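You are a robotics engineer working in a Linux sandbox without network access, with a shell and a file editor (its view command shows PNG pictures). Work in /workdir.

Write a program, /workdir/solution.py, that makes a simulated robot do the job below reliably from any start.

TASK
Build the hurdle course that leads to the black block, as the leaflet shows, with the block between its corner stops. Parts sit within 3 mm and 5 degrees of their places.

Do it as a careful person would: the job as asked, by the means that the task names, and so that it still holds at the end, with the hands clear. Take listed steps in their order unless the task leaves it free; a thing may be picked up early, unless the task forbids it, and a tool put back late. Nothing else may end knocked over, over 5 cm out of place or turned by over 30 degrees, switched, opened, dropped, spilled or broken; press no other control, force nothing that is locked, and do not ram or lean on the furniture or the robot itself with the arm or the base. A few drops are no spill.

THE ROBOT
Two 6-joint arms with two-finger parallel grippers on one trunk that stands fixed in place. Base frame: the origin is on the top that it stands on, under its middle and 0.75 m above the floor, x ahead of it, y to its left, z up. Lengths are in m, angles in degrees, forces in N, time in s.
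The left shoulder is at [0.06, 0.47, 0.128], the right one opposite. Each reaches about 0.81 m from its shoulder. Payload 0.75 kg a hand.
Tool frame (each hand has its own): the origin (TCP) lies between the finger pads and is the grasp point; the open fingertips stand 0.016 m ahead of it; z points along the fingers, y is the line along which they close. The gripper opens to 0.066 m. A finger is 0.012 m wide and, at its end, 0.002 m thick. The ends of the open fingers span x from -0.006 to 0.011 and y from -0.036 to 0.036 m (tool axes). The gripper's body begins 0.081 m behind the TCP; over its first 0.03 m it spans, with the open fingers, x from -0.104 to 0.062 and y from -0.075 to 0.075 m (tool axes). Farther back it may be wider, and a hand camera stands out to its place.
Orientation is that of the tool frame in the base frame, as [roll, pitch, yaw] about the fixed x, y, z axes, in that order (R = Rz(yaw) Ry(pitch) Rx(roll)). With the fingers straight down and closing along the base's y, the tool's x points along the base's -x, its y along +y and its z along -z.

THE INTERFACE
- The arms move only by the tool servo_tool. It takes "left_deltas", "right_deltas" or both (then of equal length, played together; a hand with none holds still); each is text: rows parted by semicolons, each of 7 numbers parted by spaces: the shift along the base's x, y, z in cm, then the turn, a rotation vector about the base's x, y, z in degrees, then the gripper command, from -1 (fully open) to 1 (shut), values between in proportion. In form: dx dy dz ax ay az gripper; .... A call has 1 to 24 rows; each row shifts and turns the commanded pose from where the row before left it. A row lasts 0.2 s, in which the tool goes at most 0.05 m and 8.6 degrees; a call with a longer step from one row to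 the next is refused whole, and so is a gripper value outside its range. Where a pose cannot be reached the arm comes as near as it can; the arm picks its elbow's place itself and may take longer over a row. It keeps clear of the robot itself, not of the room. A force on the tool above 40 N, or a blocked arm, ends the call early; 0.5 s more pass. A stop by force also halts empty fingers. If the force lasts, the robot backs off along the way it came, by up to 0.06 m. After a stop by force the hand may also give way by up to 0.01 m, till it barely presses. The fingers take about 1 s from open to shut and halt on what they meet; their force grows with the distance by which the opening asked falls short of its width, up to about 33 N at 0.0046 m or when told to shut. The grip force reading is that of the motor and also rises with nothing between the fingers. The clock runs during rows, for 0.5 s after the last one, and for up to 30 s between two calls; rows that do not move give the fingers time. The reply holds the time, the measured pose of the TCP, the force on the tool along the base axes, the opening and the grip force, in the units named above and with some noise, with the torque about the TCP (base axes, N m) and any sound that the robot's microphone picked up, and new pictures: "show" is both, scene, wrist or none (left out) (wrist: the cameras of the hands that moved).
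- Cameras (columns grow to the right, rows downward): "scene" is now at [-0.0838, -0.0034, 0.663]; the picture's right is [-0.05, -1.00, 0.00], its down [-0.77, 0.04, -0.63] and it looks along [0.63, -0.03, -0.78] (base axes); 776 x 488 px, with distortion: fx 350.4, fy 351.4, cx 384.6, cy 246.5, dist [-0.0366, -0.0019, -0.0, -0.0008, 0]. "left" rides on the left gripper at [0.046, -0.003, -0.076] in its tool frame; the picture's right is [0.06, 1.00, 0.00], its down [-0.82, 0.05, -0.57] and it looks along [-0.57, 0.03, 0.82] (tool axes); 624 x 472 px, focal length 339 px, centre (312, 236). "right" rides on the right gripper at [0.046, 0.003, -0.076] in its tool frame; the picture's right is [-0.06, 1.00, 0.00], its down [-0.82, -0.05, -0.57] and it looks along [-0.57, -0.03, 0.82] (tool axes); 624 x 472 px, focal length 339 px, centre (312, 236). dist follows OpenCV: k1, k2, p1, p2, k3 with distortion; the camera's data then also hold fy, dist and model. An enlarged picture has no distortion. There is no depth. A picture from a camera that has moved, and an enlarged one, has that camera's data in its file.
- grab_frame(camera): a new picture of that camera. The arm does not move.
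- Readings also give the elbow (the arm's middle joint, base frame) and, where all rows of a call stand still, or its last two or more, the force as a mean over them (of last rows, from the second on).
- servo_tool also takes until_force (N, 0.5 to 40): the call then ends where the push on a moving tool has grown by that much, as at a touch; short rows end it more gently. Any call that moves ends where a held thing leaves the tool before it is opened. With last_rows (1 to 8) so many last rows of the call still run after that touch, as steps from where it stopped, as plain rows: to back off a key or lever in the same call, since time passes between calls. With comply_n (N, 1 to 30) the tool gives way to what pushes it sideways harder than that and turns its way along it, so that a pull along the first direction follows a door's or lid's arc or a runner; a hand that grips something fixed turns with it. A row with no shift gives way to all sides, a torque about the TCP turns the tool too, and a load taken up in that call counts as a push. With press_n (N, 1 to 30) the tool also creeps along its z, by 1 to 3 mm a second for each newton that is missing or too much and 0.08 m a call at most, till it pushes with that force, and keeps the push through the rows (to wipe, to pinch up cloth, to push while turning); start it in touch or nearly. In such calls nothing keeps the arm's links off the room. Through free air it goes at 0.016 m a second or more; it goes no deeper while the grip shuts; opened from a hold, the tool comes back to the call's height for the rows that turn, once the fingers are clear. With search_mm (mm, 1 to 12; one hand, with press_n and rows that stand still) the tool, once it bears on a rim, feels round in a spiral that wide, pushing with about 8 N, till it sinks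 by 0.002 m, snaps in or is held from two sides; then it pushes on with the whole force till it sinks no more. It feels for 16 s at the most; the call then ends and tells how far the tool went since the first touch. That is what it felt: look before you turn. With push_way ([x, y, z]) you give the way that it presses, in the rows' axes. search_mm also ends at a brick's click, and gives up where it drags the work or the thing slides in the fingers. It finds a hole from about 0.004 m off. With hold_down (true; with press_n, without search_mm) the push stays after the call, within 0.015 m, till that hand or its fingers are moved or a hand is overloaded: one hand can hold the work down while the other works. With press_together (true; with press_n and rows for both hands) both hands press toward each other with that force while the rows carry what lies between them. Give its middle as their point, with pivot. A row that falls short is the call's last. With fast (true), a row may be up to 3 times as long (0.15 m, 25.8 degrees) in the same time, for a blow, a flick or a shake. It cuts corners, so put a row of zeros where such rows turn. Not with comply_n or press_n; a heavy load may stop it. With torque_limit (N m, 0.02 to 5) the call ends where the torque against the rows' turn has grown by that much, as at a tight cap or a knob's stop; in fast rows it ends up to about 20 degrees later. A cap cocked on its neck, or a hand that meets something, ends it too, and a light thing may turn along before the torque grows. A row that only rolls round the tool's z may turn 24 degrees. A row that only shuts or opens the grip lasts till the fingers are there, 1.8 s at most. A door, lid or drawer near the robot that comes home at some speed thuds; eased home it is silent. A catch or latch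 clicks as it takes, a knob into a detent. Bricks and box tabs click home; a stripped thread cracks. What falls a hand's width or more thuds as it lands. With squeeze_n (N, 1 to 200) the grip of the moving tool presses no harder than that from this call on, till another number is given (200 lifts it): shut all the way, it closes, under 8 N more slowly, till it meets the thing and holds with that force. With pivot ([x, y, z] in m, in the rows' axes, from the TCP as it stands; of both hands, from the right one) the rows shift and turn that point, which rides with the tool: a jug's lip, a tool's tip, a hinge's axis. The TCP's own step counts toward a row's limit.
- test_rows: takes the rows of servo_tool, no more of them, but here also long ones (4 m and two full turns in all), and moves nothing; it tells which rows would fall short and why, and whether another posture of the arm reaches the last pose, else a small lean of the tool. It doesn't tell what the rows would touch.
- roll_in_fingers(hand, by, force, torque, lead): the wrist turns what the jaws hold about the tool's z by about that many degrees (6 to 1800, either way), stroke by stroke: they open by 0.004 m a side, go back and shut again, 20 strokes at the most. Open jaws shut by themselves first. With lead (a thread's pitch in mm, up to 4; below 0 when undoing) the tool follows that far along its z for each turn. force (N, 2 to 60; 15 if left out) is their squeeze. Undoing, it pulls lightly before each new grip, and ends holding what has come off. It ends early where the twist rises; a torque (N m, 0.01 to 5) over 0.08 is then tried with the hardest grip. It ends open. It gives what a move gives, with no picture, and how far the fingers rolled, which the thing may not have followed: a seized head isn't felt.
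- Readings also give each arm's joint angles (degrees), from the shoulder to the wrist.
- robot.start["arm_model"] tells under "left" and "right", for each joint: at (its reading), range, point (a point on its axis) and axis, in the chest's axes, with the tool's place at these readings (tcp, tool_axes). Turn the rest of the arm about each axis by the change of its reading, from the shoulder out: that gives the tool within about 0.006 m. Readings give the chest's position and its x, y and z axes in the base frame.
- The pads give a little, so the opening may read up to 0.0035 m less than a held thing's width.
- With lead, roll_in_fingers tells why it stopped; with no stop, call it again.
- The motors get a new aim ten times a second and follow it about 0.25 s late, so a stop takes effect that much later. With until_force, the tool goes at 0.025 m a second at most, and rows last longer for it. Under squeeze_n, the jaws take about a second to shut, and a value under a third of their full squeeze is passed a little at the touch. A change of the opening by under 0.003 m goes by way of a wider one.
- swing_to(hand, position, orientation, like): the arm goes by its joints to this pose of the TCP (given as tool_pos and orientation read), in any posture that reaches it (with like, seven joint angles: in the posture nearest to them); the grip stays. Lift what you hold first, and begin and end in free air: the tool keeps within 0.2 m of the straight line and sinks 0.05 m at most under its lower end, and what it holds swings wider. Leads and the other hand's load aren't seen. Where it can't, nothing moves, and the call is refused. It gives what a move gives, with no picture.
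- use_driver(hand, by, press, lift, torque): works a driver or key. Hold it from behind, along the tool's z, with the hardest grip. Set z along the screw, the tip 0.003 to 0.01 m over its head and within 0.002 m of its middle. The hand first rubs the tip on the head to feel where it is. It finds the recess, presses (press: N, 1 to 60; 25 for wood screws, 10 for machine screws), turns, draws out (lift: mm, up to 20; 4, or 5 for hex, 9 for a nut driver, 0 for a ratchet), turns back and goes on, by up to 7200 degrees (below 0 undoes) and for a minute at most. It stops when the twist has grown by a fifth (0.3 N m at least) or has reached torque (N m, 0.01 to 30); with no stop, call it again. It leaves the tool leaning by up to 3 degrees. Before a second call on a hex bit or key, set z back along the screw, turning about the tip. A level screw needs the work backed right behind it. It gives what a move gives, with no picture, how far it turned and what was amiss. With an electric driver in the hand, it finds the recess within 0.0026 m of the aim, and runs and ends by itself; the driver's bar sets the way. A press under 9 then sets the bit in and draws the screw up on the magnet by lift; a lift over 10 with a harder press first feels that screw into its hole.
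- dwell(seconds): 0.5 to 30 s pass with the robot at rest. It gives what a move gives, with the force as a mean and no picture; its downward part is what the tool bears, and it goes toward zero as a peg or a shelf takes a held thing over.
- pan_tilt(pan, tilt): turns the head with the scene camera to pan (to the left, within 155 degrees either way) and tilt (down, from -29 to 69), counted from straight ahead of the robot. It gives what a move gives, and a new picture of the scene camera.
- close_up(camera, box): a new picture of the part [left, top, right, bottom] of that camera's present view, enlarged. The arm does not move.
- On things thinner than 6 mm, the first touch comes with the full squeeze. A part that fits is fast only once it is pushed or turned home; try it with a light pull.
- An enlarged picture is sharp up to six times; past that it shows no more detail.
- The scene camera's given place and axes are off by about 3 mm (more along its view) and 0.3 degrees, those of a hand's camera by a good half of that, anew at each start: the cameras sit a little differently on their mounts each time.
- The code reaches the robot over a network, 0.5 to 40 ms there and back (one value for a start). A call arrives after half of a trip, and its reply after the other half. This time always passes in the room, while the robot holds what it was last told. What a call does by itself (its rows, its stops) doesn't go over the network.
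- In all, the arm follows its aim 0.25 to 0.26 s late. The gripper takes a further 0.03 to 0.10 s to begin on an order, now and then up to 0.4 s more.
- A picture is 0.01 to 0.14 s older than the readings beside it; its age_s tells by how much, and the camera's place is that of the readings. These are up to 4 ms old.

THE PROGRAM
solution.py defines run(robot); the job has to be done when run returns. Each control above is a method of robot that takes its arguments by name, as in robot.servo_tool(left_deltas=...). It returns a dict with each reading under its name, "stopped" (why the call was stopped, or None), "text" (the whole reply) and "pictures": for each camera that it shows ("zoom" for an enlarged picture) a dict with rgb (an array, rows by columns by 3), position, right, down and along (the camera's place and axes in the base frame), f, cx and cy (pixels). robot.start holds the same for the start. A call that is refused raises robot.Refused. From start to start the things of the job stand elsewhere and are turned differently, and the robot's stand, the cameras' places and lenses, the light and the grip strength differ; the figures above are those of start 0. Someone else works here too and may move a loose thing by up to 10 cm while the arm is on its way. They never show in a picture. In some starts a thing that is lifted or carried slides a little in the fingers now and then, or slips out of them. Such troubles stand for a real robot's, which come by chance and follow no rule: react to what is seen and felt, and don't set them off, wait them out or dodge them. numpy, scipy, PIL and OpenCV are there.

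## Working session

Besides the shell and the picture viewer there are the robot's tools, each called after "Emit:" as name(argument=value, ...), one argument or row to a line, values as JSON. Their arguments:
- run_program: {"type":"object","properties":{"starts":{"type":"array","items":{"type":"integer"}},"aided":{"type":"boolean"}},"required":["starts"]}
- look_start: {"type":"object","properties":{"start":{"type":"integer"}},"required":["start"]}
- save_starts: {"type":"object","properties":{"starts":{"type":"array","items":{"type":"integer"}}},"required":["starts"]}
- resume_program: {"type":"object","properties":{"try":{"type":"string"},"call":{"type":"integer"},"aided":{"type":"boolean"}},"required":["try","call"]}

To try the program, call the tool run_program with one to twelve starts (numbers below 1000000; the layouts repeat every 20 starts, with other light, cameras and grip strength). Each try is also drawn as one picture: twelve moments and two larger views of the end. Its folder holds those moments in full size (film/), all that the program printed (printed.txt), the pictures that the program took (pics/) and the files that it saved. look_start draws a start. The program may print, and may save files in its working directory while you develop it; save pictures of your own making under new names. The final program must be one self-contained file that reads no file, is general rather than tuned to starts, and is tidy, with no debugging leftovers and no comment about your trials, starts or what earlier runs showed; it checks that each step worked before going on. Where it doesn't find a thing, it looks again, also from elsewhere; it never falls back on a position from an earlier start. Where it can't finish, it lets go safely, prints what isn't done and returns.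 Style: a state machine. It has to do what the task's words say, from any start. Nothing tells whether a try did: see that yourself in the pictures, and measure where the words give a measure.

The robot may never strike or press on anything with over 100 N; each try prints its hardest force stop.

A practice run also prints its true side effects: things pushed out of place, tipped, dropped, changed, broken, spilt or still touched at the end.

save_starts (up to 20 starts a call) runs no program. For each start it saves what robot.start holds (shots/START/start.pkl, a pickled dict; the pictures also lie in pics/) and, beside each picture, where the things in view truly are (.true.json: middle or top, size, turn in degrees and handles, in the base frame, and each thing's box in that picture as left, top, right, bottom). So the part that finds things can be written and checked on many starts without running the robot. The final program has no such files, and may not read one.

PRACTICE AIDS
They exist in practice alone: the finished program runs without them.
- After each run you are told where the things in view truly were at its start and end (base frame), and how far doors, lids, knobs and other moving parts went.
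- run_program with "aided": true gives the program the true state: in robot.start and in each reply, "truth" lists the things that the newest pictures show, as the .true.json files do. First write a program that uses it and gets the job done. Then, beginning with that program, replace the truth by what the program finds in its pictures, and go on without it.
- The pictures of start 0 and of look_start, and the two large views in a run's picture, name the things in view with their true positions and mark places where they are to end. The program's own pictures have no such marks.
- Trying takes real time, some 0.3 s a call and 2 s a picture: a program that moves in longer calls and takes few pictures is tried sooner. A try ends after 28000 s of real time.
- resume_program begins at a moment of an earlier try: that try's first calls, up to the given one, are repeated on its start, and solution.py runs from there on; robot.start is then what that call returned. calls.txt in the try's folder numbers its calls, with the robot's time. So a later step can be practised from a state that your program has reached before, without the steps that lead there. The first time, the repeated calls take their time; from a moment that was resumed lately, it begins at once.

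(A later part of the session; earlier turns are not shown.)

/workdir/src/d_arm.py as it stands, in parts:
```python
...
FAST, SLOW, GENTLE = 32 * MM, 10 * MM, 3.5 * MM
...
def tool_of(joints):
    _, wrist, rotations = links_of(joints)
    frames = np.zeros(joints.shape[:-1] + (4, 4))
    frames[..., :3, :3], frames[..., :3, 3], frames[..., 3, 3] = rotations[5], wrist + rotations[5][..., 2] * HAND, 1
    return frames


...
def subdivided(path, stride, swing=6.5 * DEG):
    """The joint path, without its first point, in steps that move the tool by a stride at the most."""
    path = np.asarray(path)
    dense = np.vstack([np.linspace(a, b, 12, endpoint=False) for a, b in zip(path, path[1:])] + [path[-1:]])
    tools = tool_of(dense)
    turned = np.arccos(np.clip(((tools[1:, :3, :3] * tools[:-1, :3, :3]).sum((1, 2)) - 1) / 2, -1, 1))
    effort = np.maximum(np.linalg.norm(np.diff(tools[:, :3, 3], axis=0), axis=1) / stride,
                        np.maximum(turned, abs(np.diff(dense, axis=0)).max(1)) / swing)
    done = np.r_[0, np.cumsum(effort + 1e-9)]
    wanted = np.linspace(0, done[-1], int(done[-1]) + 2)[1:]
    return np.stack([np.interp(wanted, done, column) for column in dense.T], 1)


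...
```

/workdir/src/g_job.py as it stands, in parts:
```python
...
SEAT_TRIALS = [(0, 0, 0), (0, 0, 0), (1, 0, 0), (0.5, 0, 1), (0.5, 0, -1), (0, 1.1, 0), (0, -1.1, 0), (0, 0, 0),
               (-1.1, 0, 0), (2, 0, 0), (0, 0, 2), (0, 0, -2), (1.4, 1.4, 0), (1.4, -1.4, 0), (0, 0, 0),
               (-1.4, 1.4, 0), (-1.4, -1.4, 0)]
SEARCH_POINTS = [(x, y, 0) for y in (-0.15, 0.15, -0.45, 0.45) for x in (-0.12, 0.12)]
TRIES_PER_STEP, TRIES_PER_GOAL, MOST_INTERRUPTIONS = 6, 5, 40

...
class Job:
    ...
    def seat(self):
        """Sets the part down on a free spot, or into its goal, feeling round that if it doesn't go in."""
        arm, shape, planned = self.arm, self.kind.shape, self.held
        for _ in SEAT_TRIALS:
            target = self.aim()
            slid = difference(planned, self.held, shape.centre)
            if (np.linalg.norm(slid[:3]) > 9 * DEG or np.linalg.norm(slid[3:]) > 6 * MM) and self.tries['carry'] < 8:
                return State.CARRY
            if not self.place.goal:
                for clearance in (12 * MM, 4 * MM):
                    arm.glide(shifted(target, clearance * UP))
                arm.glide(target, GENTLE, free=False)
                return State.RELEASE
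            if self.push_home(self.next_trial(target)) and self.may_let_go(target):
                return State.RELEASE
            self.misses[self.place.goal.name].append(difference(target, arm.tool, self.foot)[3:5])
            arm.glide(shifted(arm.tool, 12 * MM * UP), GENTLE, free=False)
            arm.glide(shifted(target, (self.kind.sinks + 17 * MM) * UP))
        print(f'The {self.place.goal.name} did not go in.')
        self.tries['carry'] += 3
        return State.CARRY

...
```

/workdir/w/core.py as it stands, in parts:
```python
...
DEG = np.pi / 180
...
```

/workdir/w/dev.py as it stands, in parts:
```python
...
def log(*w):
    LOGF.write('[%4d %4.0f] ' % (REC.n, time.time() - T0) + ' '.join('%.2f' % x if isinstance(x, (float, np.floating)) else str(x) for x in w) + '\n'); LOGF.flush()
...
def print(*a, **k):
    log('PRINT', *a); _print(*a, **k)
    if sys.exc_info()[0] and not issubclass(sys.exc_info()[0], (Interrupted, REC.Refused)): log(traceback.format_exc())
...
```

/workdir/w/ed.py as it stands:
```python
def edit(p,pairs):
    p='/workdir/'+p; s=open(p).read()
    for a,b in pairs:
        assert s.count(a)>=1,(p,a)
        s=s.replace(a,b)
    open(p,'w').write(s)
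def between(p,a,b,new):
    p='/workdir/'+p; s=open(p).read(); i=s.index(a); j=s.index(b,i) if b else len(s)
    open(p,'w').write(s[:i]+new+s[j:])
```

```bash
cd /workdir && cat src/f_plan.py
```

```text
# ---------------------------------------------------------------- planning

LIFT = 28 * MM
FINGER_GAPS = ((8 * MM, 0.0), (3.5 * MM, 0.8))
ROOM_COSTS = np.array([np.inf, 2.5, 1.0, 0.1, 0.0])
REGRASP_COST = 4.0
SHUT = -4 * MM
DROOP = 1.3 * DEG
JOINT_SPARE = np.array([5, 5, 12, 8, 8, 12]) * DEG


def backed(tools, distances):
    """Tool poses drawn back along their fingers."""
    result = np.array(tools)
    result[..., :3, 3] -= result[..., :3, 2] * np.asarray(distances)[..., None]
    return result


def rate(arm, grasps, frames, relief, wanted=None):
    """What each grasp costs on a part at each pose (inf where the arm can't do it), and how wide to open."""
    tools = (frames[None] @ grasps.frames[:, None]).reshape(-1, 4, 4)
    grasp = np.repeat(np.arange(len(grasps.frames)), len(frames))
    costs, openings = np.full(len(tools), np.inf), np.zeros(len(tools))
    left = np.flatnonzero((tools[:, 2, 2] < -np.cos(70 * DEG)) & (abs(tools[:, 2, 1]) < np.sin(42 * DEG))
                          & (True if wanted is None else wanted[grasp]))
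    stations = np.stack([backed(tools[left], grasps.backs[grasp[left]] * share) for share in (0, 0.3, 0.65, 1)]
                        + [shifted(tools[left], LIFT * UP)])
    joints = arm.solve(stations)
    able = within_limits(joints).all(0) & (abs(joints - joints[0]) < 50 * DEG).all((0, 2))
    spare = np.minimum(joints - JOINT_LOW, JOINT_HIGH - joints).min(0)
    costs_near_limits = np.zeros(len(tools))
    costs_near_limits[left] = 3 * np.maximum(0, 1 - spare / JOINT_SPARE).sum(1)
    left, stations, joints = left[able], stations[:4, able], joints[0, able]
    room = np.minimum(relief.room(stations[0], BODY_CLOUD), relief.room_of(arm.forearm_points(joints)))
    left, stations, joints, room = left[room > 0], stations[:, room > 0], joints[room > 0], room[room > 0]
    room = np.minimum(room, relief.room(stations[3], BODY_CLOUD))
    posture = (0.6 * (np.arccos(-tools[left, 2, 2].clip(-1)) / (30 * DEG)) ** 2 + 0.6 * (tools[left, 2, 1] / 0.35) ** 2
               + np.maximum(0, 35 * DEG - joints[:, 4]) / (20 * DEG) + 0.2 * (joints[:, 5] / np.pi) ** 2
               + costs_near_limits[left] + 6 * arm.crowding(tools[left]))
    for width in np.unique(grasps.widths[grasp[left]]):
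        mine = grasps.widths[grasp[left]] == width
        least = np.minimum(room[mine], relief.room(stations[0, mine], finger_cloud(width)))
        for gap, gap_cost in FINGER_GAPS:
            opening = min(width + 2 * gap, OPEN)
            rooms = [least] + [relief.room(station[mine], finger_cloud(opening)) for station in stations]
            cost = posture[mine] + gap_cost + ROOM_COSTS[np.searchsorted(Relief.MARGINS, np.min(rooms, 0))]
            better = left[mine][cost < costs[left[mine]]]
            openings[better], costs[left[mine]] = opening, np.minimum(cost, costs[left[mine]])
    return costs.reshape(-1, len(frames)), openings.reshape(-1, len(frames))


def taking_cost(arms, kind, frame, relief):
    """The cost of the best grasp on a part at a pose (inf where there is none)."""
    frames = frame @ np.array(kind.symmetries)
    return min((rate(arm, kind.grasps, frames, relief)[0].min(1) + kind.grasps.costs).min() for arm in arms)


@dataclass(eq=False)
class Place:
    """Where a part may be let go, with the cost of doing so and of all that has to follow."""
    frame: np.ndarray
    cost: float
    goal: Goal = None
    settled: np.ndarray = None


@dataclass(eq=False)
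class Move:
    """A part, the arm and the grasp to take it with, and the places to which it may go."""
    cost: float
    part: Part
    arm: Arm
    tool: np.ndarray
    grasp: int
    opening: float
    places: list


def free_spots(world, relief, part):
    """Flat, empty spots of the table, some between the arms and some near the part."""
    step = 5
    levels = cv2.dilate(relief.heights, np.ones((step, step), np.uint8))[::step, ::step]
    heights = levels.astype(np.float32) * Relief.LEVEL
    points = np.dstack([(np.indices(heights.shape).transpose(1, 2, 0) * step * MM + Relief.CORNER), heights])

    def disc(radius):
        return cv2.getStructuringElement(cv2.MORPH_ELLIPSE, (2 * int(radius / MM / step) + 1,) * 2)

    footprint = disc(part.kind.shape.size + 10 * MM)
    flat = (cv2.dilate(heights, footprint) - cv2.erode(heights, footprint) < MM) & (heights < PLATE_TOP + MM)
    points, crowding = points[flat], (cv2.dilate(heights, disc(0.1)) - heights)[flat]
    table = np.vstack([apply(frame, solid.points) for solid, frame in world.floors] + list(SHOULDERS.values()))
    sides = ConvexHull(table[:, :2]).equations
    holes = apply(world.plate, np.array([(*hole, 0) for hole in HOLES]) * MM)[:, :2]
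    usable = (points[:, :2] @ sides[:, :2].T + sides[:, 2]).max(1) < -0.03
    usable &= np.linalg.norm(points[:, None, :2] - holes, axis=2).min(1) > part.kind.shape.size + 8 * MM
    points, crowding = points[usable], crowding[usable]
    reaches = np.linalg.norm(points[:, None, :2] - np.array(list(SHOULDERS.values()))[:, :2], axis=2)
    for_both = reaches.max(1)
    for_one = abs(reaches.min(1) - 0.38) + 0.3 * np.linalg.norm(points - part.centre, axis=1)
    spots = []
    for count, remoteness in ((6, for_both), (4, for_one)):
        for _ in range(count):
            badness = remoteness + crowding.clip(0.02, 0.15)
            for spot in spots:
                badness[np.linalg.norm(points - spot, axis=1) < 0.06] = np.inf
            if len(badness) and np.isfinite(badness.min()):
                spots.append(points[badness.argmin()])
    return spots


def waystations(world, relief, part, arms):
    """Spots and poses in which a part can be put down on its way, priced by the cheapest way on from there."""
    kind, places = part.kind, []
    ends = [Place(goal.frame, 0.0, goal) for goal in world.goals if goal.kind is kind and not world.part_in(goal)]
    ends = [end for end in ends if end.goal.step == ends[0].goal.step]
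    symmetries = np.array(kind.symmetries)
    spots, yaws = free_spots(world, relief, part), np.arange(0, 360, 30 if kind in (STOP, BAR) else 45) * DEG
    for spot, yaw, (released, settled, cost) in itertools.product(spots, yaws, kind.set_downs):
        frames = [turn(2, yaw) @ upright_turn(up) for up in (released, settled)]
        frames = [shifted(frame, spot - (*apply(frame, kind.shape.centre)[:2], kind.shape.lowest(frame)))
                  for frame in frames]
        if not any(abs(place.frame @ symmetries - frames[0]).max((1, 2)).min() < 1e-6 for place in places[-40:]):
            places.append(Place(frames[0], cost + REGRASP_COST, None, frames[1]))
    put, take = {}, {}
    for arm in arms:
        for table, frames in ((put, [place.frame for place in places]), (take, [place.settled for place in places])):
            for frame in frames:
                key = (arm.side, frame.tobytes())
                table[key] = put[key] if key in put else rate(arm, kind.grasps, frame @ symmetries, relief)[0].min(1)
    direct = {arm: place_costs(arm, kind, kind.grasps, ends, relief).min(0, initial=np.inf) for arm in arms}
    onward = np.full(len(places), np.inf)
    for _ in range(3):
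        after = {arm: np.min([direct[arm]] + [put[arm.side, place.frame.tobytes()] + place.cost + later
                                              for place, later in zip(places, onward)], 0) for arm in arms}
        onward = np.array([min((take[arm.side, place.settled.tobytes()] + after[arm]).min() for arm in arms)
                           for place in places])
    return [Place(place.frame, place.cost + later, None, place.settled)
            for place, later in zip(places, onward) if np.isfinite(later)]


def place_costs(arm, kind, grasps, places, relief, wanted=None):
    """The cost of going on by each place (rows) with each grasp (columns)."""
    rows = [rate(arm, grasps, place.frame @ np.array(kind.symmetries), relief, wanted)[0].min(1) + place.cost
            + grasps.costs * (1.0 if place.goal else 0.3) for place in places]
    return np.array(rows).reshape(len(places), len(grasps.costs))


def cheapest_move(part, arms, places, relief, aversion):
    """The best way to take a part so that it can go to one of the places, or None."""
    kind, moves = part.kind, []
    frames = part.frame @ np.array(kind.symmetries)
    for arm in arms:
        costs, openings = rate(arm, kind.grasps, frames, relief)
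        costs += aversion(arm, frames[None] @ kind.grasps.frames[:, None])
        wanted = np.isfinite(costs).any(1)
        if wanted.any():
            onward = place_costs(arm, kind, kind.grasps, places, relief, wanted)
            costs += onward.min(0)[:, None]
            grasp, twin = np.unravel_index(costs.argmin(), costs.shape)
            best = [places[k] for k in np.argsort(onward.min(1))[:40] if not places[k].goal]
            moves.append(Move(costs[grasp, twin], part, arm, frames[twin] @ kind.grasps.frames[grasp], grasp,
                              openings[grasp, twin], [place for place in places if place.goal] + best))
    return min((move for move in moves if np.isfinite(move.cost)), key=lambda move: move.cost, default=None)


def plan(world, arms, parts, goals, aversion):
    """The cheapest move of one of the parts toward a free goal, by way of a regrasp where that is better."""
    blockers = {goal: [part for part in world.loose_parts() if gap_between(part, Part(goal.kind, goal.frame)) < 3 * MM]
                for goal in goals}
    ends = {part: [Place(goal.frame, 0.0, goal) for goal in goals if set(blockers[goal]) <= {part}] for part in parts}
    reliefs = {part: world.relief(without=part) for part in parts if ends[part]}
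    moves = [cheapest_move(part, arms, ends[part], relief, aversion) for part, relief in reliefs.items()]
    if not any(move and move.cost < 7 for move in moves):
        moves += [cheapest_move(part, arms, ends[part] + waystations(world, relief, part, arms), relief, aversion)
                  for part, relief in reliefs.items() if np.isfinite(taking_cost(arms, part.kind, part.frame, relief))]
    return min(filter(None, moves), key=lambda move: move.cost, default=None)


def plan_clearing(world, arms, goals, aversion):
    """A move that takes away a loose part which keeps the hands from the goals or their parts, or None."""
    parts = world.loose_parts([goals[0].kind])
    wanted = parts + [Part(goal.kind, goal.frame) for goal in goals]
    gaps = {part: min(gap_between(part, other) for other in wanted)
            for part in world.loose_parts() if part not in parts}
    cleared = copy.copy(world)
    for part in sorted((part for part in gaps if gaps[part] < 0.1), key=gaps.get):
        cleared.parts = [other for other in cleared.parts if other is not part]
        if plan(cleared, arms, parts, goals, aversion):
            relief = world.relief(without=part)
            places = [place for place in waystations(world, relief, part, arms)
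                      if all(gap_between(Part(part.kind, place.settled), other) > 0.06 for other in wanted)]
            return cheapest_move(part, arms, places, relief, aversion) if places else None
    return None


@dataclass(eq=False)
class Shove:
    """A part, and the arm and the tool poses between which its shut fingers push it."""
    cost: float
    part: Part
    arm: Arm
    start: np.ndarray
    end: np.ndarray


def shoving_poses(points):
    """Tool poses with the shut fingertips low behind points that are to be pushed along x."""
    tools, spots, rear = [], [], points[points[:, 0] < points[:, 0].min() + 20 * MM]
    for yaw, lean, roll in itertools.product(range(0, 360, 45), range(-45, 46, 15), (0, -20, 20)):
        tool = turn(2, yaw * DEG) @ turn(1, (180 - lean) * DEG) @ turn(0, roll * DEG)
        tip = (*apply(tool, (PAD_MIDDLE, 0, FINGERTIP))[:2], apply(tool, finger_cloud(0))[:, 2].min())
        tools.append(shifted(tool, np.negative(tip)))
    for share, gap, height in itertools.product((0, -0.3, 0.3), (7, 13, 19), (2.5, 5.5)):
        y = rear[:, 1].mean() + share * np.ptp(rear[:, 1])
        behind = points[abs(points[:, 1] - y) < 5 * MM, 0].min(initial=0) - gap * MM
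        spots.append((pose((behind, y, height * MM)), 5 * abs(share) + gap / 20 + height / 5))
    found = [(spot @ tool, SHUT, 50 * MM, cost) for spot, cost in spots for tool in tools]
    return Grasps(*(np.array(column) for column in zip(*found)))


def plan_shove(world, arms, part):
    """The best push that takes a part from where no hand fits round it to where one does, or None.
    The part may graze what stands beside its way, as that only steers it."""
    kind, shoves = part.kind, []
    relief, crowded = world.relief(without=part), world.relief()
    points = apply(part.frame, kind.shape.cloud)
    longest = np.linalg.eigh(np.cov(points[:, :2].T))[1][:, 1]
    base = pose((*part.centre[:2], points[:, 2].min().clip(0))) @ turn(2, np.arctan2(longest[1], longest[0]))
    for heading, skew in itertools.product(range(0, 360, 90), (0, -7, 7)):
        track = base @ turn(2, (heading + skew) * DEG)
        body = apply(inverse(track), points)
        poses = shoving_poses(body)
        starts = {arm: rate(arm, poses, track[None], crowded)[0][:, 0] + poses.costs for arm in arms}
        for distance in (0.025, 0.05, 0.09):
            way = np.array([track @ pose((x, 0, 0)) for x in np.linspace(0.012, distance, 6)])
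            grazes, blocked = (relief.room(shifted(way, 3 * MM * UP), body * (1, width, 1)).min() == 0
                               for width in (1, 0.1))
            strays = np.linalg.norm(way[[0, -1], :3, 3] - world.plate[:3, 3], axis=1)
            if blocked or strays[1] > max(strays[0], 0.4):
                continue
            taking = taking_cost(arms, kind, way[-1] @ inverse(track) @ part.frame, relief)
            for arm, costs in starts.items():
                costs = costs + rate(arm, poses, way, relief, costs < costs.min() + 4)[0].max(1)
                start = track @ poses.frames[costs.argmin()]
                slack = cKDTree(points).query(apply(start, finger_cloud(0)))[0].min()
                cost = costs.min() + taking + distance / 0.05 + 3 * grazes + abs(skew) / 7
                shoves.append(Shove(cost, part, arm, start, shifted(start, (distance + slack) * track[:3, 0])))
    return min((shove for shove in shoves if np.isfinite(shove.cost)), key=lambda shove: shove.cost, default=None)


def rising(arm, joints, height):
    """Joint angles that raise the tool straight to a height, drawing in where the arm is too short."""
    tool = tool_of(joints)
    rises = np.linspace(0, max(height - arm.tools_at(joints)[2, 3], 1e-4), 12)
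    tools = np.repeat(tool[None], len(rises), 0)
    wrists = tool[:3, 3] - HAND * tool[:3, 2] + rises[:, None] * UP
    reach = max(REACH, np.linalg.norm(wrists[0]))
    spans = np.sqrt((reach ** 2 - wrists[:, 2] ** 2).clip(1e-4))
    wrists[:, :2] *= np.minimum(1, spans / np.hypot(*wrists[:, :2].T))[:, None]
    tools[:, :3, 3] = wrists + HAND * tool[:3, 2]
    path = np.unwrap(np.vstack([joints, joints_of(tools)]), axis=0)[1:]
    return np.clip(path, np.minimum(JOINT_LOW, joints), np.maximum(JOINT_HIGH, joints))


def find_path(arm, end, cloud, relief):
    """Legs of joint angles up, across and down to end, as low as keeps the cloud well clear
    even if the arm droops on the way; or None."""
    def rooms(joints, droop=0.0):
        tools = arm.tools_at(joints + (0, droop, 0, 0, 0, 0))
        return np.minimum(relief.room(tools, cloud), relief.room_of(arm.forearm_points(joints)))

    start = arm.joints
    heights = arm.tools_at(np.array([start, end]))[:, 2, 3]
    for height in np.arange(heights.min(), 0.46, 0.015):
        up, down = rising(arm, start, height), rising(arm, end, height)
        across = np.vstack([up[-1], subdivided([up[-1], down[-1]], 12 * MM, 3 * DEG)])
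        if all(rooms(across, droop).min() == Relief.MARGINS[-1] for droop in (DROOP, 0.0)):
            if all(room.min() >= min(room[0], 6 * MM) for room in (rooms(up), rooms(down))):
                return [leg for leg, needed in ((up, height > heights[0] + MM), (down[-1], True),
                                                (down[::-1], height > heights[1] + MM)) if needed]
    return None
```

```bash
cd /workdir && cat w/s.sh; python - <<'E'
import glob,re,collections
C=collections.Counter()
for d in sorted(glob.glob('runs/02[123]_*')):
    n=0;out=[]
    for l in open(d+'/log.txt'):
        if ' push ' in l:
            if 'push True' in l:
                out.append(n);C[n]+=1;n=0
            else: n+=1
    print(d[5:],out)
print(sorted(C.items()))
E
```

```text
#!/bin/bash
python /workdir/w/sum.py $1 | sed -E 's/ chk ([01]\.[0-9]+) \[[0-9]+\] rot\[[^]]*\] mm\[[^]]*\]/ \1/g' | cut -c1-260 | grep -v -E "^[0-9]+ [a-z ]+ [lr] c[0-9.]+ w[0-9]+ l[0-9]+: -> [a-z0-9 ]+ P (1.00|0.9[0-9])$"
021_start64 [0, 5, 0, 0, 0, 0, 0, 0, 1, 0, 0, 1, 0, 0, 0]
021_start76 [0, 0, 1, 0, 0, 0, 0, 0, 1, 0, 0, 0, 0, 0, 0]
021_start77 [0, 1, 0, 0, 0, 0, 0, 0, 0, 0, 0, 0, 0, 0, 0]
021_start79 [0, 0, 0, 0, 0, 0, 2, 0, 0, 0, 0, 0, 0, 0, 0]
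022_start100 [0, 0, 0, 0, 0, 0, 0, 0, 0, 0, 0, 2, 0, 0, 0]
022_start101 [0, 0, 0, 0, 0, 1, 0, 0, 0, 0, 0, 0, 0, 0, 0, 0, 0, 0, 0, 0]
022_start102 [0, 0, 0, 0, 0, 0, 0, 0, 0, 0, 0, 0, 0, 0, 0]
022_start103 [0, 0, 0, 0, 0, 0, 0, 0, 0, 0, 1, 1, 0, 0, 0, 0]
022_start105 [0, 1, 0, 0, 0, 0, 0, 0, 0, 0, 0, 0, 0, 0, 0, 0]
022_start106 [0, 0, 0, 0, 0, 0, 0, 0, 0, 0, 0, 0, 0, 0, 0]
022_start107 [0, 0, 0, 0, 0, 0, 0, 0, 0, 0, 0, 0, 0, 0, 0, 0]
022_start108 [0, 5, 0, 0, 0, 0, 0, 0, 0, 1, 3, 0, 0, 0, 0]
023_start109 [1, 0, 0, 0, 0, 0, 0, 0, 0, 0, 0, 0, 0, 0, 0, 0, 0]
023_start110 [0, 0, 0, 14, 0, 0, 0, 0, 0, 0, 0, 0, 0, 0, 0, 0]
023_start111 [0, 1, 0, 2, 0, 0, 0, 0, 0, 0, 0, 0, 0, 0, 0]
023_start112 [0, 0, 0, 0, 0, 0, 0, 0, 0, 0, 0, 0, 2, 0, 0, 0]
023_start113 [0, 0, 0, 2, 1, 0, 0, 0, 0, 0, 0, 0, 0, 1, 0, 0, 0]
023_start114 [2, 1, 0, 0, 0, 0, 4, 0, 0, 0, 0, 0, 0, 0, 0, 0, 0, 1]
023_start115 [0, 0, 1, 0, 0, 0, 0, 0, 0, 0, 1, 0, 0, 1, 0, 0, 0]
023_start118 [0, 0, 0, 0, 0, 0, 0, 0, 0, 0, 0, 0, 0, 0, 0, 0]
[(0, 290), (1, 19), (2, 6), (3, 1), (4, 1), (5, 2), (14, 1)]
```

```bash
cd /workdir && python - <<'E'
import sys; sys.path.insert(0,'/workdir/w')
from ed import *
edit('src/d_arm.py',[('''    """The joint path, without its first point, in steps that move the tool by a stride at the most."""
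''','''    """The joint path, without its first point, in steps that move the tool by a stride at the most,
    and by less where the arm is nearly stretched."""
'''),
('''    tools = tool_of(dense)
    turned''','''    tools = tool_of(dense)
    stride = np.minimum(stride, np.maximum(SLOW, FAST * np.sin(np.minimum(dense[1:, 2] - 11 * DEG, np.pi / 2)) ** 2))
    turned''')])
edit('src/g_job.py',[('TRIES_PER_STEP, TRIES_PER_GOAL, MOST_INTERRUPTIONS = 6, 5, 40','TRIES_PER_STEP, TRIES_PER_GOAL, TRIES_PER_GRASP, MOST_INTERRUPTIONS = 8, 6, 7, 40'),
('        for _ in SEAT_TRIALS:\n','        for _ in range(TRIES_PER_GRASP):\n')])
E
python w/build.py dev && cat w/cfg.json && cat src/e_world.py
```

```text
2362 lines
{"moves":0}
# ---------------------------------------------------------------- what stands on the table

FLAT_DOUBT = np.r_[1e-4, 1e-4, 0.05, 0.01, 0.01, 1e-5]
SEATED_DOUBT = np.r_[0.05, 0.05, 0.1, 0.003, 0.003, 0.003]
HELD_DOUBT = np.r_[0.7 * DEG, 4 * DEG, 0.7 * DEG, 2 * MM, 0.8 * MM, 2 * MM]
MAST = Solid(np.vstack([round_points([(0, 65)], 12), round_points([(450, 40)], 12) - (0.08, 0, 0)]))
ARM_FOOT = Solid(round_points([(0, 112), (25, 112), (135, 60)], 12))
TRUNK = [(MAST, pose((0.01, 0, 0)))] + [(ARM_FOOT, pose((x, y, 0))) for x, y, _ in SHOULDERS.values()]
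SEARCH_RANGE = 0.66


@dataclass(eq=False)
class Part:
    """A part that has been found, with the close view that showed it. One view alone can mislead."""
    kind: Kind
    frame: np.ndarray
    view: View = None
    examined: bool = True

    @property
    def centre(self):
        return apply(self.frame, self.kind.shape.centre)

    @property
    def solids(self):
        return [(solid, self.frame) for solid in self.kind.shape.solids]


def gap_between(one, other):
    """The distance between two parts, seen from above."""
    first, second = (apply(part.frame, part.kind.shape.cloud)[:, :2] for part in (one, other))
    return cKDTree(first).query(second)[0].min()


def sits_in(goal, frame):
    """Whether a measured pose is that of a goal. Sockets, stops and grooves leave no play but upward
    and along a bar, so more error of measurement is allowed in the other directions."""
    shape, twins = goal.kind.shape, goal.frame @ np.array(goal.kind.symmetries)
    x, y, z = (apply(inverse(goal.frame) @ frame, shape.centre) - shape.centre) / MM
    if abs(x) > (1.9 if goal.kind is BAR else 4) or abs(y) > 4 or not -5 < z < 2:
        return False
    if shape.axis is None:
        return turned_alike(twins, frame, 4.5 * DEG).any()
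    return min(angle_between(frame[:3, shape.axis], twin[:3, shape.axis]) for twin in twins) < 4.5 * DEG


class Relief:
    """A height map of the obstacles, widened by a few margins, on a grid of millimetres."""
    CORNER, CELLS = np.array([-0.3, -1.0]), (1200, 2000)
    MARGINS = np.array([0, 1.5, 3, 6, 12]) * MM
    OVERHEAD = np.array([0.8, 1.2, 1.6, 9]) * MM
    LEVEL = 0.1 * MM

    def __init__(self, solids):
        self.heights = np.zeros(self.CELLS, np.uint16)
        for solid, frame in solids:
            self.draw(solid, frame)
        self.maps = [self.heights]
        for radius in (2, 1, 3, 6):
            disc = np.uint8(np.hypot(*np.mgrid[-radius:radius + 1, -radius:radius + 1]) < radius + 0.2)
            self.maps.append(cv2.dilate(self.maps[-1], disc if radius > 1 else np.ones((3, 3), np.uint8)))

    def draw(self, solid, frame):
        corners = (apply(frame, solid.points)[:, :2] - self.CORNER) / MM
        low = np.clip(corners.min(0) - 3, 0, self.CELLS).astype(int)
        high = np.clip(corners.max(0) + 4, 0, self.CELLS).astype(int)
        x, y = (np.arange(low[k], high[k], dtype=np.float32) * MM + self.CORNER[k] for k in (0, 1))
        top, bottom = np.full((len(x), len(y)), 6.0, np.float32), np.full((len(x), len(y)), -6.0, np.float32)
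        for a, b, c, d in solid.planes @ inverse(frame):
            level = (solid.radius * 0.7 - d - a * x[:, None] - b * y) / (c if abs(c) > 1e-6 else 1e-6)
            if c > -1e-6:
                top = np.minimum(top, level)
            else:
                bottom = np.maximum(bottom, level)
        window = self.heights[low[0]:high[0], low[1]:high[1]]
        np.maximum(window, (np.where(top > bottom, top, 0).clip(0) / self.LEVEL + 0.5).astype(np.uint16), out=window)

    def cells(self, points):
        cells = ((points[..., :2] - self.CORNER.astype(np.float32)) / np.float32(MM) + 0.5).astype(np.int32)
        return cells[..., 0].clip(0, self.CELLS[0] - 1) * self.CELLS[1] + cells[..., 1].clip(0, self.CELLS[1] - 1)

    def heights_under(self, points):
        return self.maps[2].ravel()[self.cells(points)] * self.LEVEL

    def room_of(self, points):
        """The widest margin that each set of points (sets, points, 3) keeps; zero if it touches."""
        levels = np.full(len(points), len(self.OVERHEAD))
        cells, heights = self.cells(points).ravel(), points[..., 2].ravel()
        near = np.arange(len(cells))
        for level in reversed(range(len(self.OVERHEAD))):
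            near = near[heights[near] < self.maps[level + 1].ravel()[cells[near]] * self.LEVEL + self.OVERHEAD[level]]
            levels[near // points.shape[1]] = level
        return self.MARGINS[levels]

    def room(self, frames, cloud):
        frames = frames.astype(np.float32)
        return self.room_of(cloud.astype(np.float32) @ np.swapaxes(frames[:, :3, :3], 1, 2) + frames[:, None, :3, 3])


def resting_doubt(kind, frame, height=4 * MM):
    """How far a guessed pose of a loose part may be off; upright parts stand straight."""
    tilt = 0.04 if kind is BAR else 0.005 if frame[2, 2] > 0.995 else 0.12
    return np.r_[tilt, tilt, 0.2, 0.01, 0.01, height]


def unsteadiness(kind, frame):
    """How unlikely a part is to stay in a pose, 0 to 1."""
    ups = (frame @ np.array(kind.symmetries))[:, 2, :3]
    return ramp(np.arccos(min((ups @ np.array(kind.rests).T).max(), 1)), 20 * DEG, 15 * DEG)


def overlap(shape, frame, view):
    """How well the posed shape's silhouette covers its colour in a view, 0 to 1."""
    return match_silhouettes(shape, view, [frame], view.colour(shape.colour), 0)[0][0]


def fit_again(part, guess, view):
    """Fits a part to a new view, and to its first one too if it hasn't moved since; gives the fit's merit with it."""
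    shape, sigma, reaches = part.kind.shape, resting_doubt(part.kind, guess, MM), (6, *WIDE_REACHES)
    alone = both = fit_part(shape, guess, [view], sigma, reaches)
    if part.view is not None and alone.match > 0.3:
        both = fit_part(shape, guess, [view, part.view], sigma, reaches)
    agree = both.matches[0] > alone.match - 0.12 and both.matches[-1] > 0.45
    fit = both if agree else alone
    return alone.match + both.match + overlap(shape, alone.frame, view) - 0.5 * unsteadiness(part.kind, fit.frame), fit


def fit_alike(kind, guess, views, sigma, reaches=WIDE_REACHES):
    """The fit from a guess, unless a pose that looks much like it fits clearly better."""
    fits = [fit_part(kind.shape, guess @ like, views, sigma, reaches) for like in kind.lookalikes]
    return max(fits, key=lambda fit: fit.match + 0.04 * (fit is fits[0]))


def fit_held(kind, held, views):
    """The pose of a part between the fingers. It counts as having slid or swung only where that fits clearly better."""
    def best_of(fits, lead):
        return max(fits, key=lambda fit: fit.match * fit.hits.sum() ** 0.3 * (lead if fit is fits[0] else 1))

    shape = kind.shape
    fit = best_of([fit_part(shape, held, views, HELD_DOUBT, reaches) for reaches in (FINE_REACHES, WIDE_REACHES)], 1.1)
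    if fit.match < 0.7:
        guesses = [nudged(held, np.r_[0, tilt * DEG, 0, x * MM, 0, z * MM], inverse(held)[:3, 3])
                   for tilt in (-25, -12, 0, 12, 25) for x in (-7, 0, 7) for z in (-6, 0, 6, 12)]
        others = [fit_part(shape, guess, views, HELD_DOUBT * (1, 2, 1, 2, 1, 2)) for guess in guesses]
        fit = best_of([fit] + others, 1.2)
    if kind is CONE:
        return best_of([fit_part(shape, fit.frame @ turn(2, twist * DEG), views, HELD_DOUBT / 2, FINE_REACHES)
                        for twist in (0, 15, -15, 30, -30, 45)], 1.04)
    return fit_alike(kind, fit.frame, views, HELD_DOUBT, FINE_REACHES)


class World:
    """The plate, the fixtures and the parts, as the head camera finds them."""

    def __init__(self, robot):
        self.robot = robot
        self.plate = self.picture = self.camera = self.white = None
        self.floors, self.fixtures, self.parts, self.goals = [], [], [], []

    def solids(self, without=None):
        return self.floors + self.fixtures + self.part_solids(without)

    def part_solids(self, without):
        return [entry for part in self.parts if part is not without for entry in part.solids]

    def relief(self, without=None):
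        """The obstacles; a part that hasn't been examined counts as all that it might be."""
        cube = box_points((-1.5, -1.5, -1.5), (1.5, 1.5, 1.5))
        return Relief(self.solids(without) + [(Solid(cube * part.kind.shape.size), pose(part.centre))
                                              for part in self.parts if not part.examined and part is not without])

    def floor_under(self, points):
        """The height of the table, board or plate under each point, or of the socket or notch there."""
        heights = np.zeros(len(points))
        for solid, frame in self.floors:
            local = apply(inverse(frame), points)[:, :2]
            inside = (abs(local - solid.centre[:2]) < np.ptp(solid.points[:, :2], axis=0) / 2 - MM).all(1)
            depth = 3 * MM if solid in RACKS else 0 if solid.size > 0.1 else HOLDER_DEPTH
            heights[inside] = np.maximum(heights[inside], solid.points[:, 2].max() - depth)
        return heights

    def settled(self, shape, frame, way=UP):
        """The pose moved along a direction until the shape rests on what is under it."""
        for _ in range(3):
            points = apply(frame, shape.cloud)
            frame = shifted(frame, -way / way[2] * (points[:, 2] - self.floor_under(points)).min())
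        return frame

    # ---- pictures of the head camera

    def look_at(self, point, half_width, screens=()):
        picture = enlarged(self.robot, 'scene', self.picture, self.camera, point, half_width)
        return View(picture, self.camera, self.white, screens, 1.2 * MM)

    def overview(self):
        """The head camera's whole view without distortion, with sharper enlargements of the table set in."""
        picture, scale = self.picture, 2.3
        plain = self.robot.grab_frame(camera='scene')['pictures']['scene']['rgb']
        lens = np.array([[picture['f'], 0, picture['cx'] - 0.5], [0, picture['fy'], picture['cy'] - 0.5], [0, 0, 1]])
        focal, size = picture['f'] * scale, (np.array(plain.shape[1::-1]) * scale).astype(int)
        ideal = np.array([[focal, 0, size[0] / 2 - 0.5], [0, focal, size[1] / 2 - 0.5], [0, 0, 1]])
        distortion = np.array(picture['dist'], float)
        grid = cv2.initUndistortRectifyMap(lens, distortion, None, ideal, tuple(size), cv2.CV_32FC1)
        straight = cv2.remap(plain, *grid, cv2.INTER_LINEAR)
        whole = View({'rgb': straight, 'f': focal, 'cx': size[0] / 2, 'cy': size[1] / 2}, self.camera, self.white)
        for y in (0.42, -0.42, 0.0):
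            tile = self.look_at(np.array([0.35, y, 0]), 0.235)
            ratio = focal / tile.focal
            warp = np.c_[np.eye(2) * ratio, whole.middle - tile.middle * ratio]
            cv2.warpAffine(tile.rgb, warp, tuple(size), whole.rgb, cv2.INTER_LINEAR, cv2.BORDER_TRANSPARENT)
        return whole

    # ---- the things that stay

    def turn_head(self, pan, tilt):
        """Turns the head and calibrates its camera on the plate; False if it doesn't see the plate."""
        self.picture = self.robot.pan_tilt(pan=pan, tilt=tilt)['pictures']['scene']
        self.camera, self.white = told_pose(self.picture), white_of(self.picture)
        camera = self.find_plate(self.overview())
        if camera is not None:
            self.camera = camera
        return camera is not None

    def find_plate(self, view):
        """Finds the plate by its marks; gives the head camera's pose as they show it, or None."""
        cell = 2 * MM
        ground = np.moveaxis(np.mgrid[-0.1:0.8:cell, -0.7:0.7:cell, PLATE_TOP:1], 0, -1)[:, :, 0]
        dark = cv2.GaussianBlur(sample(darkness(view, 25), view.project(ground)), (0, 0), 0.8)
        probes, weights = mark_probes()
        found = []
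        for yaw in np.arange(0, 360, 2) * DEG:
            stencil = np.zeros((181, 181), np.float32)
            np.add.at(stencil, tuple(np.round(apply(turn(2, yaw), probes)[:, :2] / cell + 90).astype(int).T), weights)
            _, score, _, (column, row) = cv2.minMaxLoc(cv2.matchTemplate(dark, stencil, cv2.TM_CCORR))
            found.append((score, pose((*ground[row + 90, column + 90, :2], 0)) @ turn(2, yaw)))
        plate = max(found, key=lambda entry: entry[0])[1]
        views = [self.look_at(apply(plate, (0, y, PLATE_TOP)), 0.1) for y in (-0.085, 0.085)]
        sighting = sight_plate(views, plate, np.r_[np.full(3, 0.03), np.full(3, 0.02)], (14, 10, 6, 4, 2, 2))
        if sighting.match < (0.35 if self.goals else 0.6) or sighting.count < 80:
            return None
        seen = self.camera @ inverse(sighting.frame) @ plate
        self.plate = pose((*seen[:2, 3], 0)) @ turn(2, np.arctan2(seen[1, 0], seen[0, 0]))
        self.goals = course_goals(self.plate)
        return self.plate @ inverse(plate) @ sighting.frame

    def plate_stays(self, view):
        """Whether the plate's marks show where they are expected."""
        seen, found, ends, normals = mark_edges(view.behind(self.solids()[1:]), self.plate, 3)
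        gaps = abs(((ends - view.project(apply(self.plate, MARK_POINTS))) * normals).sum(1))
        return (found & (gaps < 1.2)).sum() >= 0.4 * seen.sum()

    def find_upright(self, shape, view, mask, area, yaws):
        """The best place for a big upright thing within an area (low x, high x, low y, high y) of the plate's frame."""
        seeds = [self.plate @ pose((x, y, 0)) for x in np.arange(*area[:2], 0.08) for y in np.arange(*area[2:], 0.08)]
        found = [(0.0, None)]
        for seed in seeds:
            if sample(mask, view.project(apply(seed, shape.cloud[::7]))).mean() > 0.3:
                found.append(match_silhouettes(shape, view, [seed @ turn(2, yaw * DEG) for yaw in yaws], mask, 0.06)[0])
        score, frame = max(found, key=lambda entry: entry[0])
        if score < 0.45:
            return None
        frames = [frame @ turn(2, yaw * DEG) for yaw in range(-6, 7, 2)]
        _, frame = match_silhouettes(shape, view, frames, mask, 0.02)[0]
        return fit_part(shape, frame, [view], FLAT_DOUBT, (12, 8, 5, 3, 2)).frame

    def find_fixtures(self, view):
        """Finds the kit boards with their holders, and the things that stand at the back."""
        self.floors, self.fixtures = [(PLATE.solids[0], self.plate)], list(TRUNK)
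        view = view.behind(self.floors)
        filled = cv2.morphologyEx(view.colour('wood'), cv2.MORPH_CLOSE, np.ones((35, 35), np.uint8))

        def blackness(choice):
            fittings, frame = choice
            inner = [apply(frame, (solid.points + solid.centre) / 2) for solid in fittings.solids]
            return sum(sample(view.colour('black'), view.project(points)).mean() - 0.3 for points in inner)

        for side in (-1, 1):
            area = (-0.12, 0.17, *sorted((side * 0.2, side * 0.5)))
            board = self.find_upright(BOARD, view, filled, area, range(-45, 45, 9))
            if board is None:
                continue
            fittings, board = max(itertools.product(FITTINGS, board @ quarter_turns(4)), key=blackness)
            close = self.look_at(board[:3, 3], 0.12)
            close.slack = 0.1 * MM
            board = fit_part(fittings, board, [close], FLAT_DOUBT / 2, (8, 6, 4, 3, 2, 1.5)).frame
            self.floors += [(solid, board) for solid in BOARD.solids + fittings.solids]
            filled *= 1 - silhouette(BOARD, board, view)
        for shape, mask, yaws in ((CARTON, filled, (-12, 0, 12)), (LEAFLET, view.colour('paper'), (-12, 0, 12)),
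                                  (BOTTLE, view.colour('crimson'), (0,))):
            frame = self.find_upright(shape, view, mask, (0.12, 0.45, -0.65, 0.65), yaws)
            if frame is not None:
                self.fixtures += [(solid, frame) for solid in shape.solids]

    # ---- the parts

    def lying_guesses(self, kind, view, point):
        """All resting poses of a kind that put its centre where a view shows a point."""
        pixel, guesses = view.project(point), []
        floor = self.floor_under(view.ground(pixel, 0.02)[None])[0]
        for frame in kind.resting_turns:
            centre = apply(frame, kind.shape.centre)
            guesses.append(shifted(frame, view.ground(pixel, floor + centre[2] - kind.shape.lowest(frame)) - centre))
        return guesses

    def likely_poses(self, kind, view, point, wander):
        """Resting poses, unlike each other, that look like what a view shows near a point."""
        shape, frames = kind.shape, []
        for score, frame in match_silhouettes(shape, view, self.lying_guesses(kind, view, point),
                                              view.colour(shape.colour), wander):
            twins = frame @ np.array(kind.symmetries)
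            if score > 0.3 and sum(abs(other[2, 2] - frame[2, 2]) < 0.01 for other in frames) < 6:
                if not any(turned_alike(twins, other, 1.5 * kind.yaw_step * DEG).any() for other in frames):
                    frames.append(frame)
        return [self.settled(shape, frame, unit(view.eye - point)) for frame in frames[:14]]

    def identify(self, kind, view, point):
        """The part of a kind that a view shows near a point, or None."""
        fits = [fit_part(kind.shape, guess, [view], resting_doubt(kind, guess))
                for guess in self.likely_poses(kind, view, point, 0.012)]
        fits = [fit for fit in fits if fit.match > 0.42 and fit.hits.sum() >= 15]
        if not fits:
            return None
        frame = max(fits, key=lambda fit: fit.match + overlap(kind.shape, fit.frame, view)
                    - 0.3 * unsteadiness(kind, fit.frame)).frame
        return Part(kind, self.settled(kind.shape, frame, unit(view.eye - point)), view, examined=False)

    def mask_out(self, view, kind, but=None):
        """Takes the known parts of a kind out of a view's colour map."""
        for part in self.parts:
            if part.kind is kind and part is not but:
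                view.colour(kind.shape.colour)[silhouette(kind.shape, part.frame, view) > 0] = 0

    def remeasure(self, part, view):
        """Refines a part's pose with a close view from the hand; False if that doesn't show the part."""
        kind, shape = part.kind, part.kind.shape
        self.mask_out(view, kind, but=part)
        frame = self.settled(shape, part.frame, unit(view.eye - part.centre))
        if abs(frame[2, 3] - part.frame[2, 3]) > 4 * MM:
            frame = part.frame
        found = [fit_again(part, frame @ like, view) for like in kind.lookalikes]
        if found[0][1].matches[0] < 0.8 or not part.examined:
            guesses = self.likely_poses(kind, view, part.centre, max(0.02, shape.size / 2))
            found += [fit_again(part, guess, view) for guess in guesses]
        _, fit = max(found, key=lambda entry: entry[0] + 0.05 * (entry is found[0]))
        if fit.matches[0] < 0.45 or fit.hits[0] < 20:
            return False
        part.frame = fit.frame
        return True

    def unexplained(self, kind, view):
        """Points of the kind's colour in a view, with their extent, that no known thing accounts for; biggest first."""
        shape = kind.shape
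        known = np.zeros((view.height, view.width), np.uint8)
        for part in self.parts:
            if part.kind is kind:
                known |= silhouette(shape, part.frame, view)
        mask = view.colour(shape.colour) * (1 - cv2.dilate(known, np.ones((7, 7), np.uint8)))
        thin = np.ones((13, 13) if kind is BLOCK else (3, 3), np.uint8)
        blobs = cv2.morphologyEx(np.uint8(mask > 0.5), cv2.MORPH_OPEN, thin)
        _, _, boxes, middles = cv2.connectedComponentsWithStats(blobs)
        spots = []
        for box, middle in sorted(zip(boxes[1:], middles[1:]), key=lambda entry: -entry[0][4]):
            point = view.ground(middle, 0.02)
            scale = view.scale_at(point)
            least = 0.0025 if kind is BLOCK else 0.00006
            if least < box[4] / scale ** 2 < 0.03 and np.linalg.norm(point - self.plate[:3, 3]) < SEARCH_RANGE:
                spots.append((point, max(box[2:4]) / scale))
        return mask, spots

    def find_part(self, kind, view, look_at):
        """Finds one more part of a kind in a wide view, takes a close look at it and adds it."""
        mask, spots = self.unexplained(kind, view)
        view = view.behind(self.fixtures)
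        for point, extent in spots:
            wander = kind.shape.size if kind is BAR else max(extent / 2, 0.01)
            score, frame = match_silhouettes(kind.shape, view, self.lying_guesses(kind, view, point), mask, wander)[0]
            centre = apply(frame, kind.shape.centre)
            if score > 0.3 and view.shows(apply(frame, kind.shape.cloud)).mean() > 0.3:
                close = look_at(centre, kind.shape.size * 1.2, self.solids())
                self.mask_out(close, kind)
                part = self.identify(kind, close, centre)
                if part:
                    self.parts.append(part)
                    return True
        return False

    def coverage(self, part, view):
        """The share of a part's visible bulk that has its colour in a view (None if it is hidden)."""
        shape = part.kind.shape
        points = np.vstack([solid.centre + (solid.points - solid.centre) * share for share in (0.3, 0.6)
                            for solid in shape.solids if solid.coloured and solid is not PEG])
        points = apply(part.frame, points)
        seen = view.behind(self.fixtures + self.part_solids(without=part)).shows(points, margin=2.5 * MM)
        return sample(view.colour(shape.colour), view.project(points[seen])).mean() if seen.mean() > 0.2 else None

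    def fit_seated(self, part, view, sigma):
        """Fits a part of the course to a close view; which way a post's groove runs doesn't show under a bar."""
        if any(other.kind is BAR and gap_between(part, other) < 3 * MM for other in self.parts):
            return fit_part(part.kind.shape, part.frame, [view], sigma)
        return fit_alike(part.kind, part.frame, [view], sigma)

    def find_seated(self, goal, view, look_at):
        """Adds the part that sits in or close to a goal, if a wide view shows one there."""
        part, shape = Part(goal.kind, goal.frame), goal.kind.shape
        if (self.coverage(part, view) or 0) > 0.35:
            close = look_at(part.centre, shape.size * 1.2, self.solids())
            fit = self.fit_seated(part, close, np.r_[0.02, 0.02, 0.1, 0.004, 0.004, 0.0005])
            if fit.match > 0.55:
                self.parts.append(Part(goal.kind, goal.frame if sits_in(goal, fit.frame) else fit.frame, close))

    def gather(self, view, look_at):
        """Looks in a wide view for the parts that are missing; look_at takes a close view with the same camera."""
        for kind in sorted(KINDS, key=lambda kind: -kind.shape.size * (kind is not BAR)):
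            for goal in self.goals:
                if goal.kind is kind and self.missing(kind) and not self.part_in(goal):
                    self.find_seated(goal, view, look_at)
            while self.missing(kind) and self.find_part(kind, view, look_at):
                pass

    def survey(self):
        """With the head camera: forgets the parts that are gone and looks for all that are missing."""
        view = self.overview()
        shares = {part: self.coverage(part, view) for part in self.parts}
        gone = [part for part, share in shares.items() if share is not None and share < 0.6]
        self.parts = [part for part in self.parts if part not in gone]
        moved = not self.plate_stays(view) and self.find_plate(view) is not None
        if moved or len(gone) > 1 or not self.floors:
            self.find_fixtures(view)
        self.gather(view, self.look_at)

    # ---- the state of the course

    def missing(self, kind):
        return sum(part.kind is kind for part in self.parts) < kind.count

    def part_in(self, goal):
        """The known part that sits in a goal, or None."""
        return next((part for part in self.parts if part.kind is goal.kind and sits_in(goal, part.frame)), None)

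    def open_goals(self):
        """The goals of the leaflet's first unfinished step."""
        left = [goal for goal in self.goals if not self.part_in(goal)]
        return [goal for goal in left if goal.step == left[0].step]

    def loose_parts(self, kinds=KINDS):
        seated = [self.part_in(goal) for goal in self.goals]
        return [part for part in self.parts if part.kind in kinds and part not in seated]
```

```bash
cd /workdir && ls runs/023_start118 runs/023_start118/film | head -40; cat w/fin.py; tail -5 runs/023_start118/printed.txt
```

```text
runs/023_start118:
calls.pkl
calls.txt
dbg
film
film.png
log.txt
pics
printed.txt
solution.py
st

runs/023_start118/film:
00_0s.png
01_37s.png
02_104s.png
03_160s.png
04_241s.png
05_348s.png
06_504s.png
07_584s.png
08_676s.png
09_790s.png
10_971s.png
11_1059s.png
import pickle,sys,glob,numpy as np
np.set_printoptions(precision=1,suppress=True,linewidth=200)
PL={0:(.33,.05),1:(.28,0),2:(.33,.05),3:(.28,.05),4:(.28,0),5:(.28,.05),6:(.28,-.05),7:(.28,.05),8:(.23,-.05),9:(.33,0),10:(.28,0),11:(.33,.05),12:(.28,.05),13:(.33,0),14:(.28,.05),15:(.33,.05),16:(.28,0),17:(.33,.05),18:(.33,.05),19:(.33,-.05)}
G=[('stop',sx*50.95,y,21) for sx in(-1,1) for y in(-132.4,-83.2)]+[('block',0,-107.8,56)]+[('post',sx*59,y,z) for y,z in((-23.8,65),(36.2,51),(96.2,37)) for sx in(-1,1)]+[('cone',0,142.2,30)]+[('bar',0,y,z) for y,z in((-23.8,124.4),(36.2,96.4),(96.2,68.4))]
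for a in sys.argv[1:]:
  for d in sorted(glob.glob(f'/workdir/runs/{a}*')):
    n=int(d.split('start')[1]); P=np.r_[PL[n%20],0]*1000
    calls=pickle.load(open(d+'/calls.pkl','rb'))['calls']
    last={}
    for c in calls[-40:]:
        for t in c[3].get('truth') or []:
            if 'centre' not in t: continue
            for i,(k,*p) in enumerate(G):
                e=np.array(t['centre'])*1000-P-p
                if t['name'].endswith(k) and np.linalg.norm(e)<12: last[i]=(e,(t['yaw']+45)%90-45)
    f=lambda k:[last[i] for i,g in enumerate(G) if g[0]==k and i in last]
    print(n,len(last),'block',*f('block')[0],'bars x',np.array([e[0] for e,_ in f('bar')]),'stop max',round(max(np.hypot(*e[:2]) for e,_ in f('stop')),1),np.array([y for _,y in f('stop')]),'post/cone',round(max(np.linalg.norm(e) for e,_ in f('post')+f('cone')),1),max(abs(y) for _,y in f('post')))
The start cone is not where it was.
```

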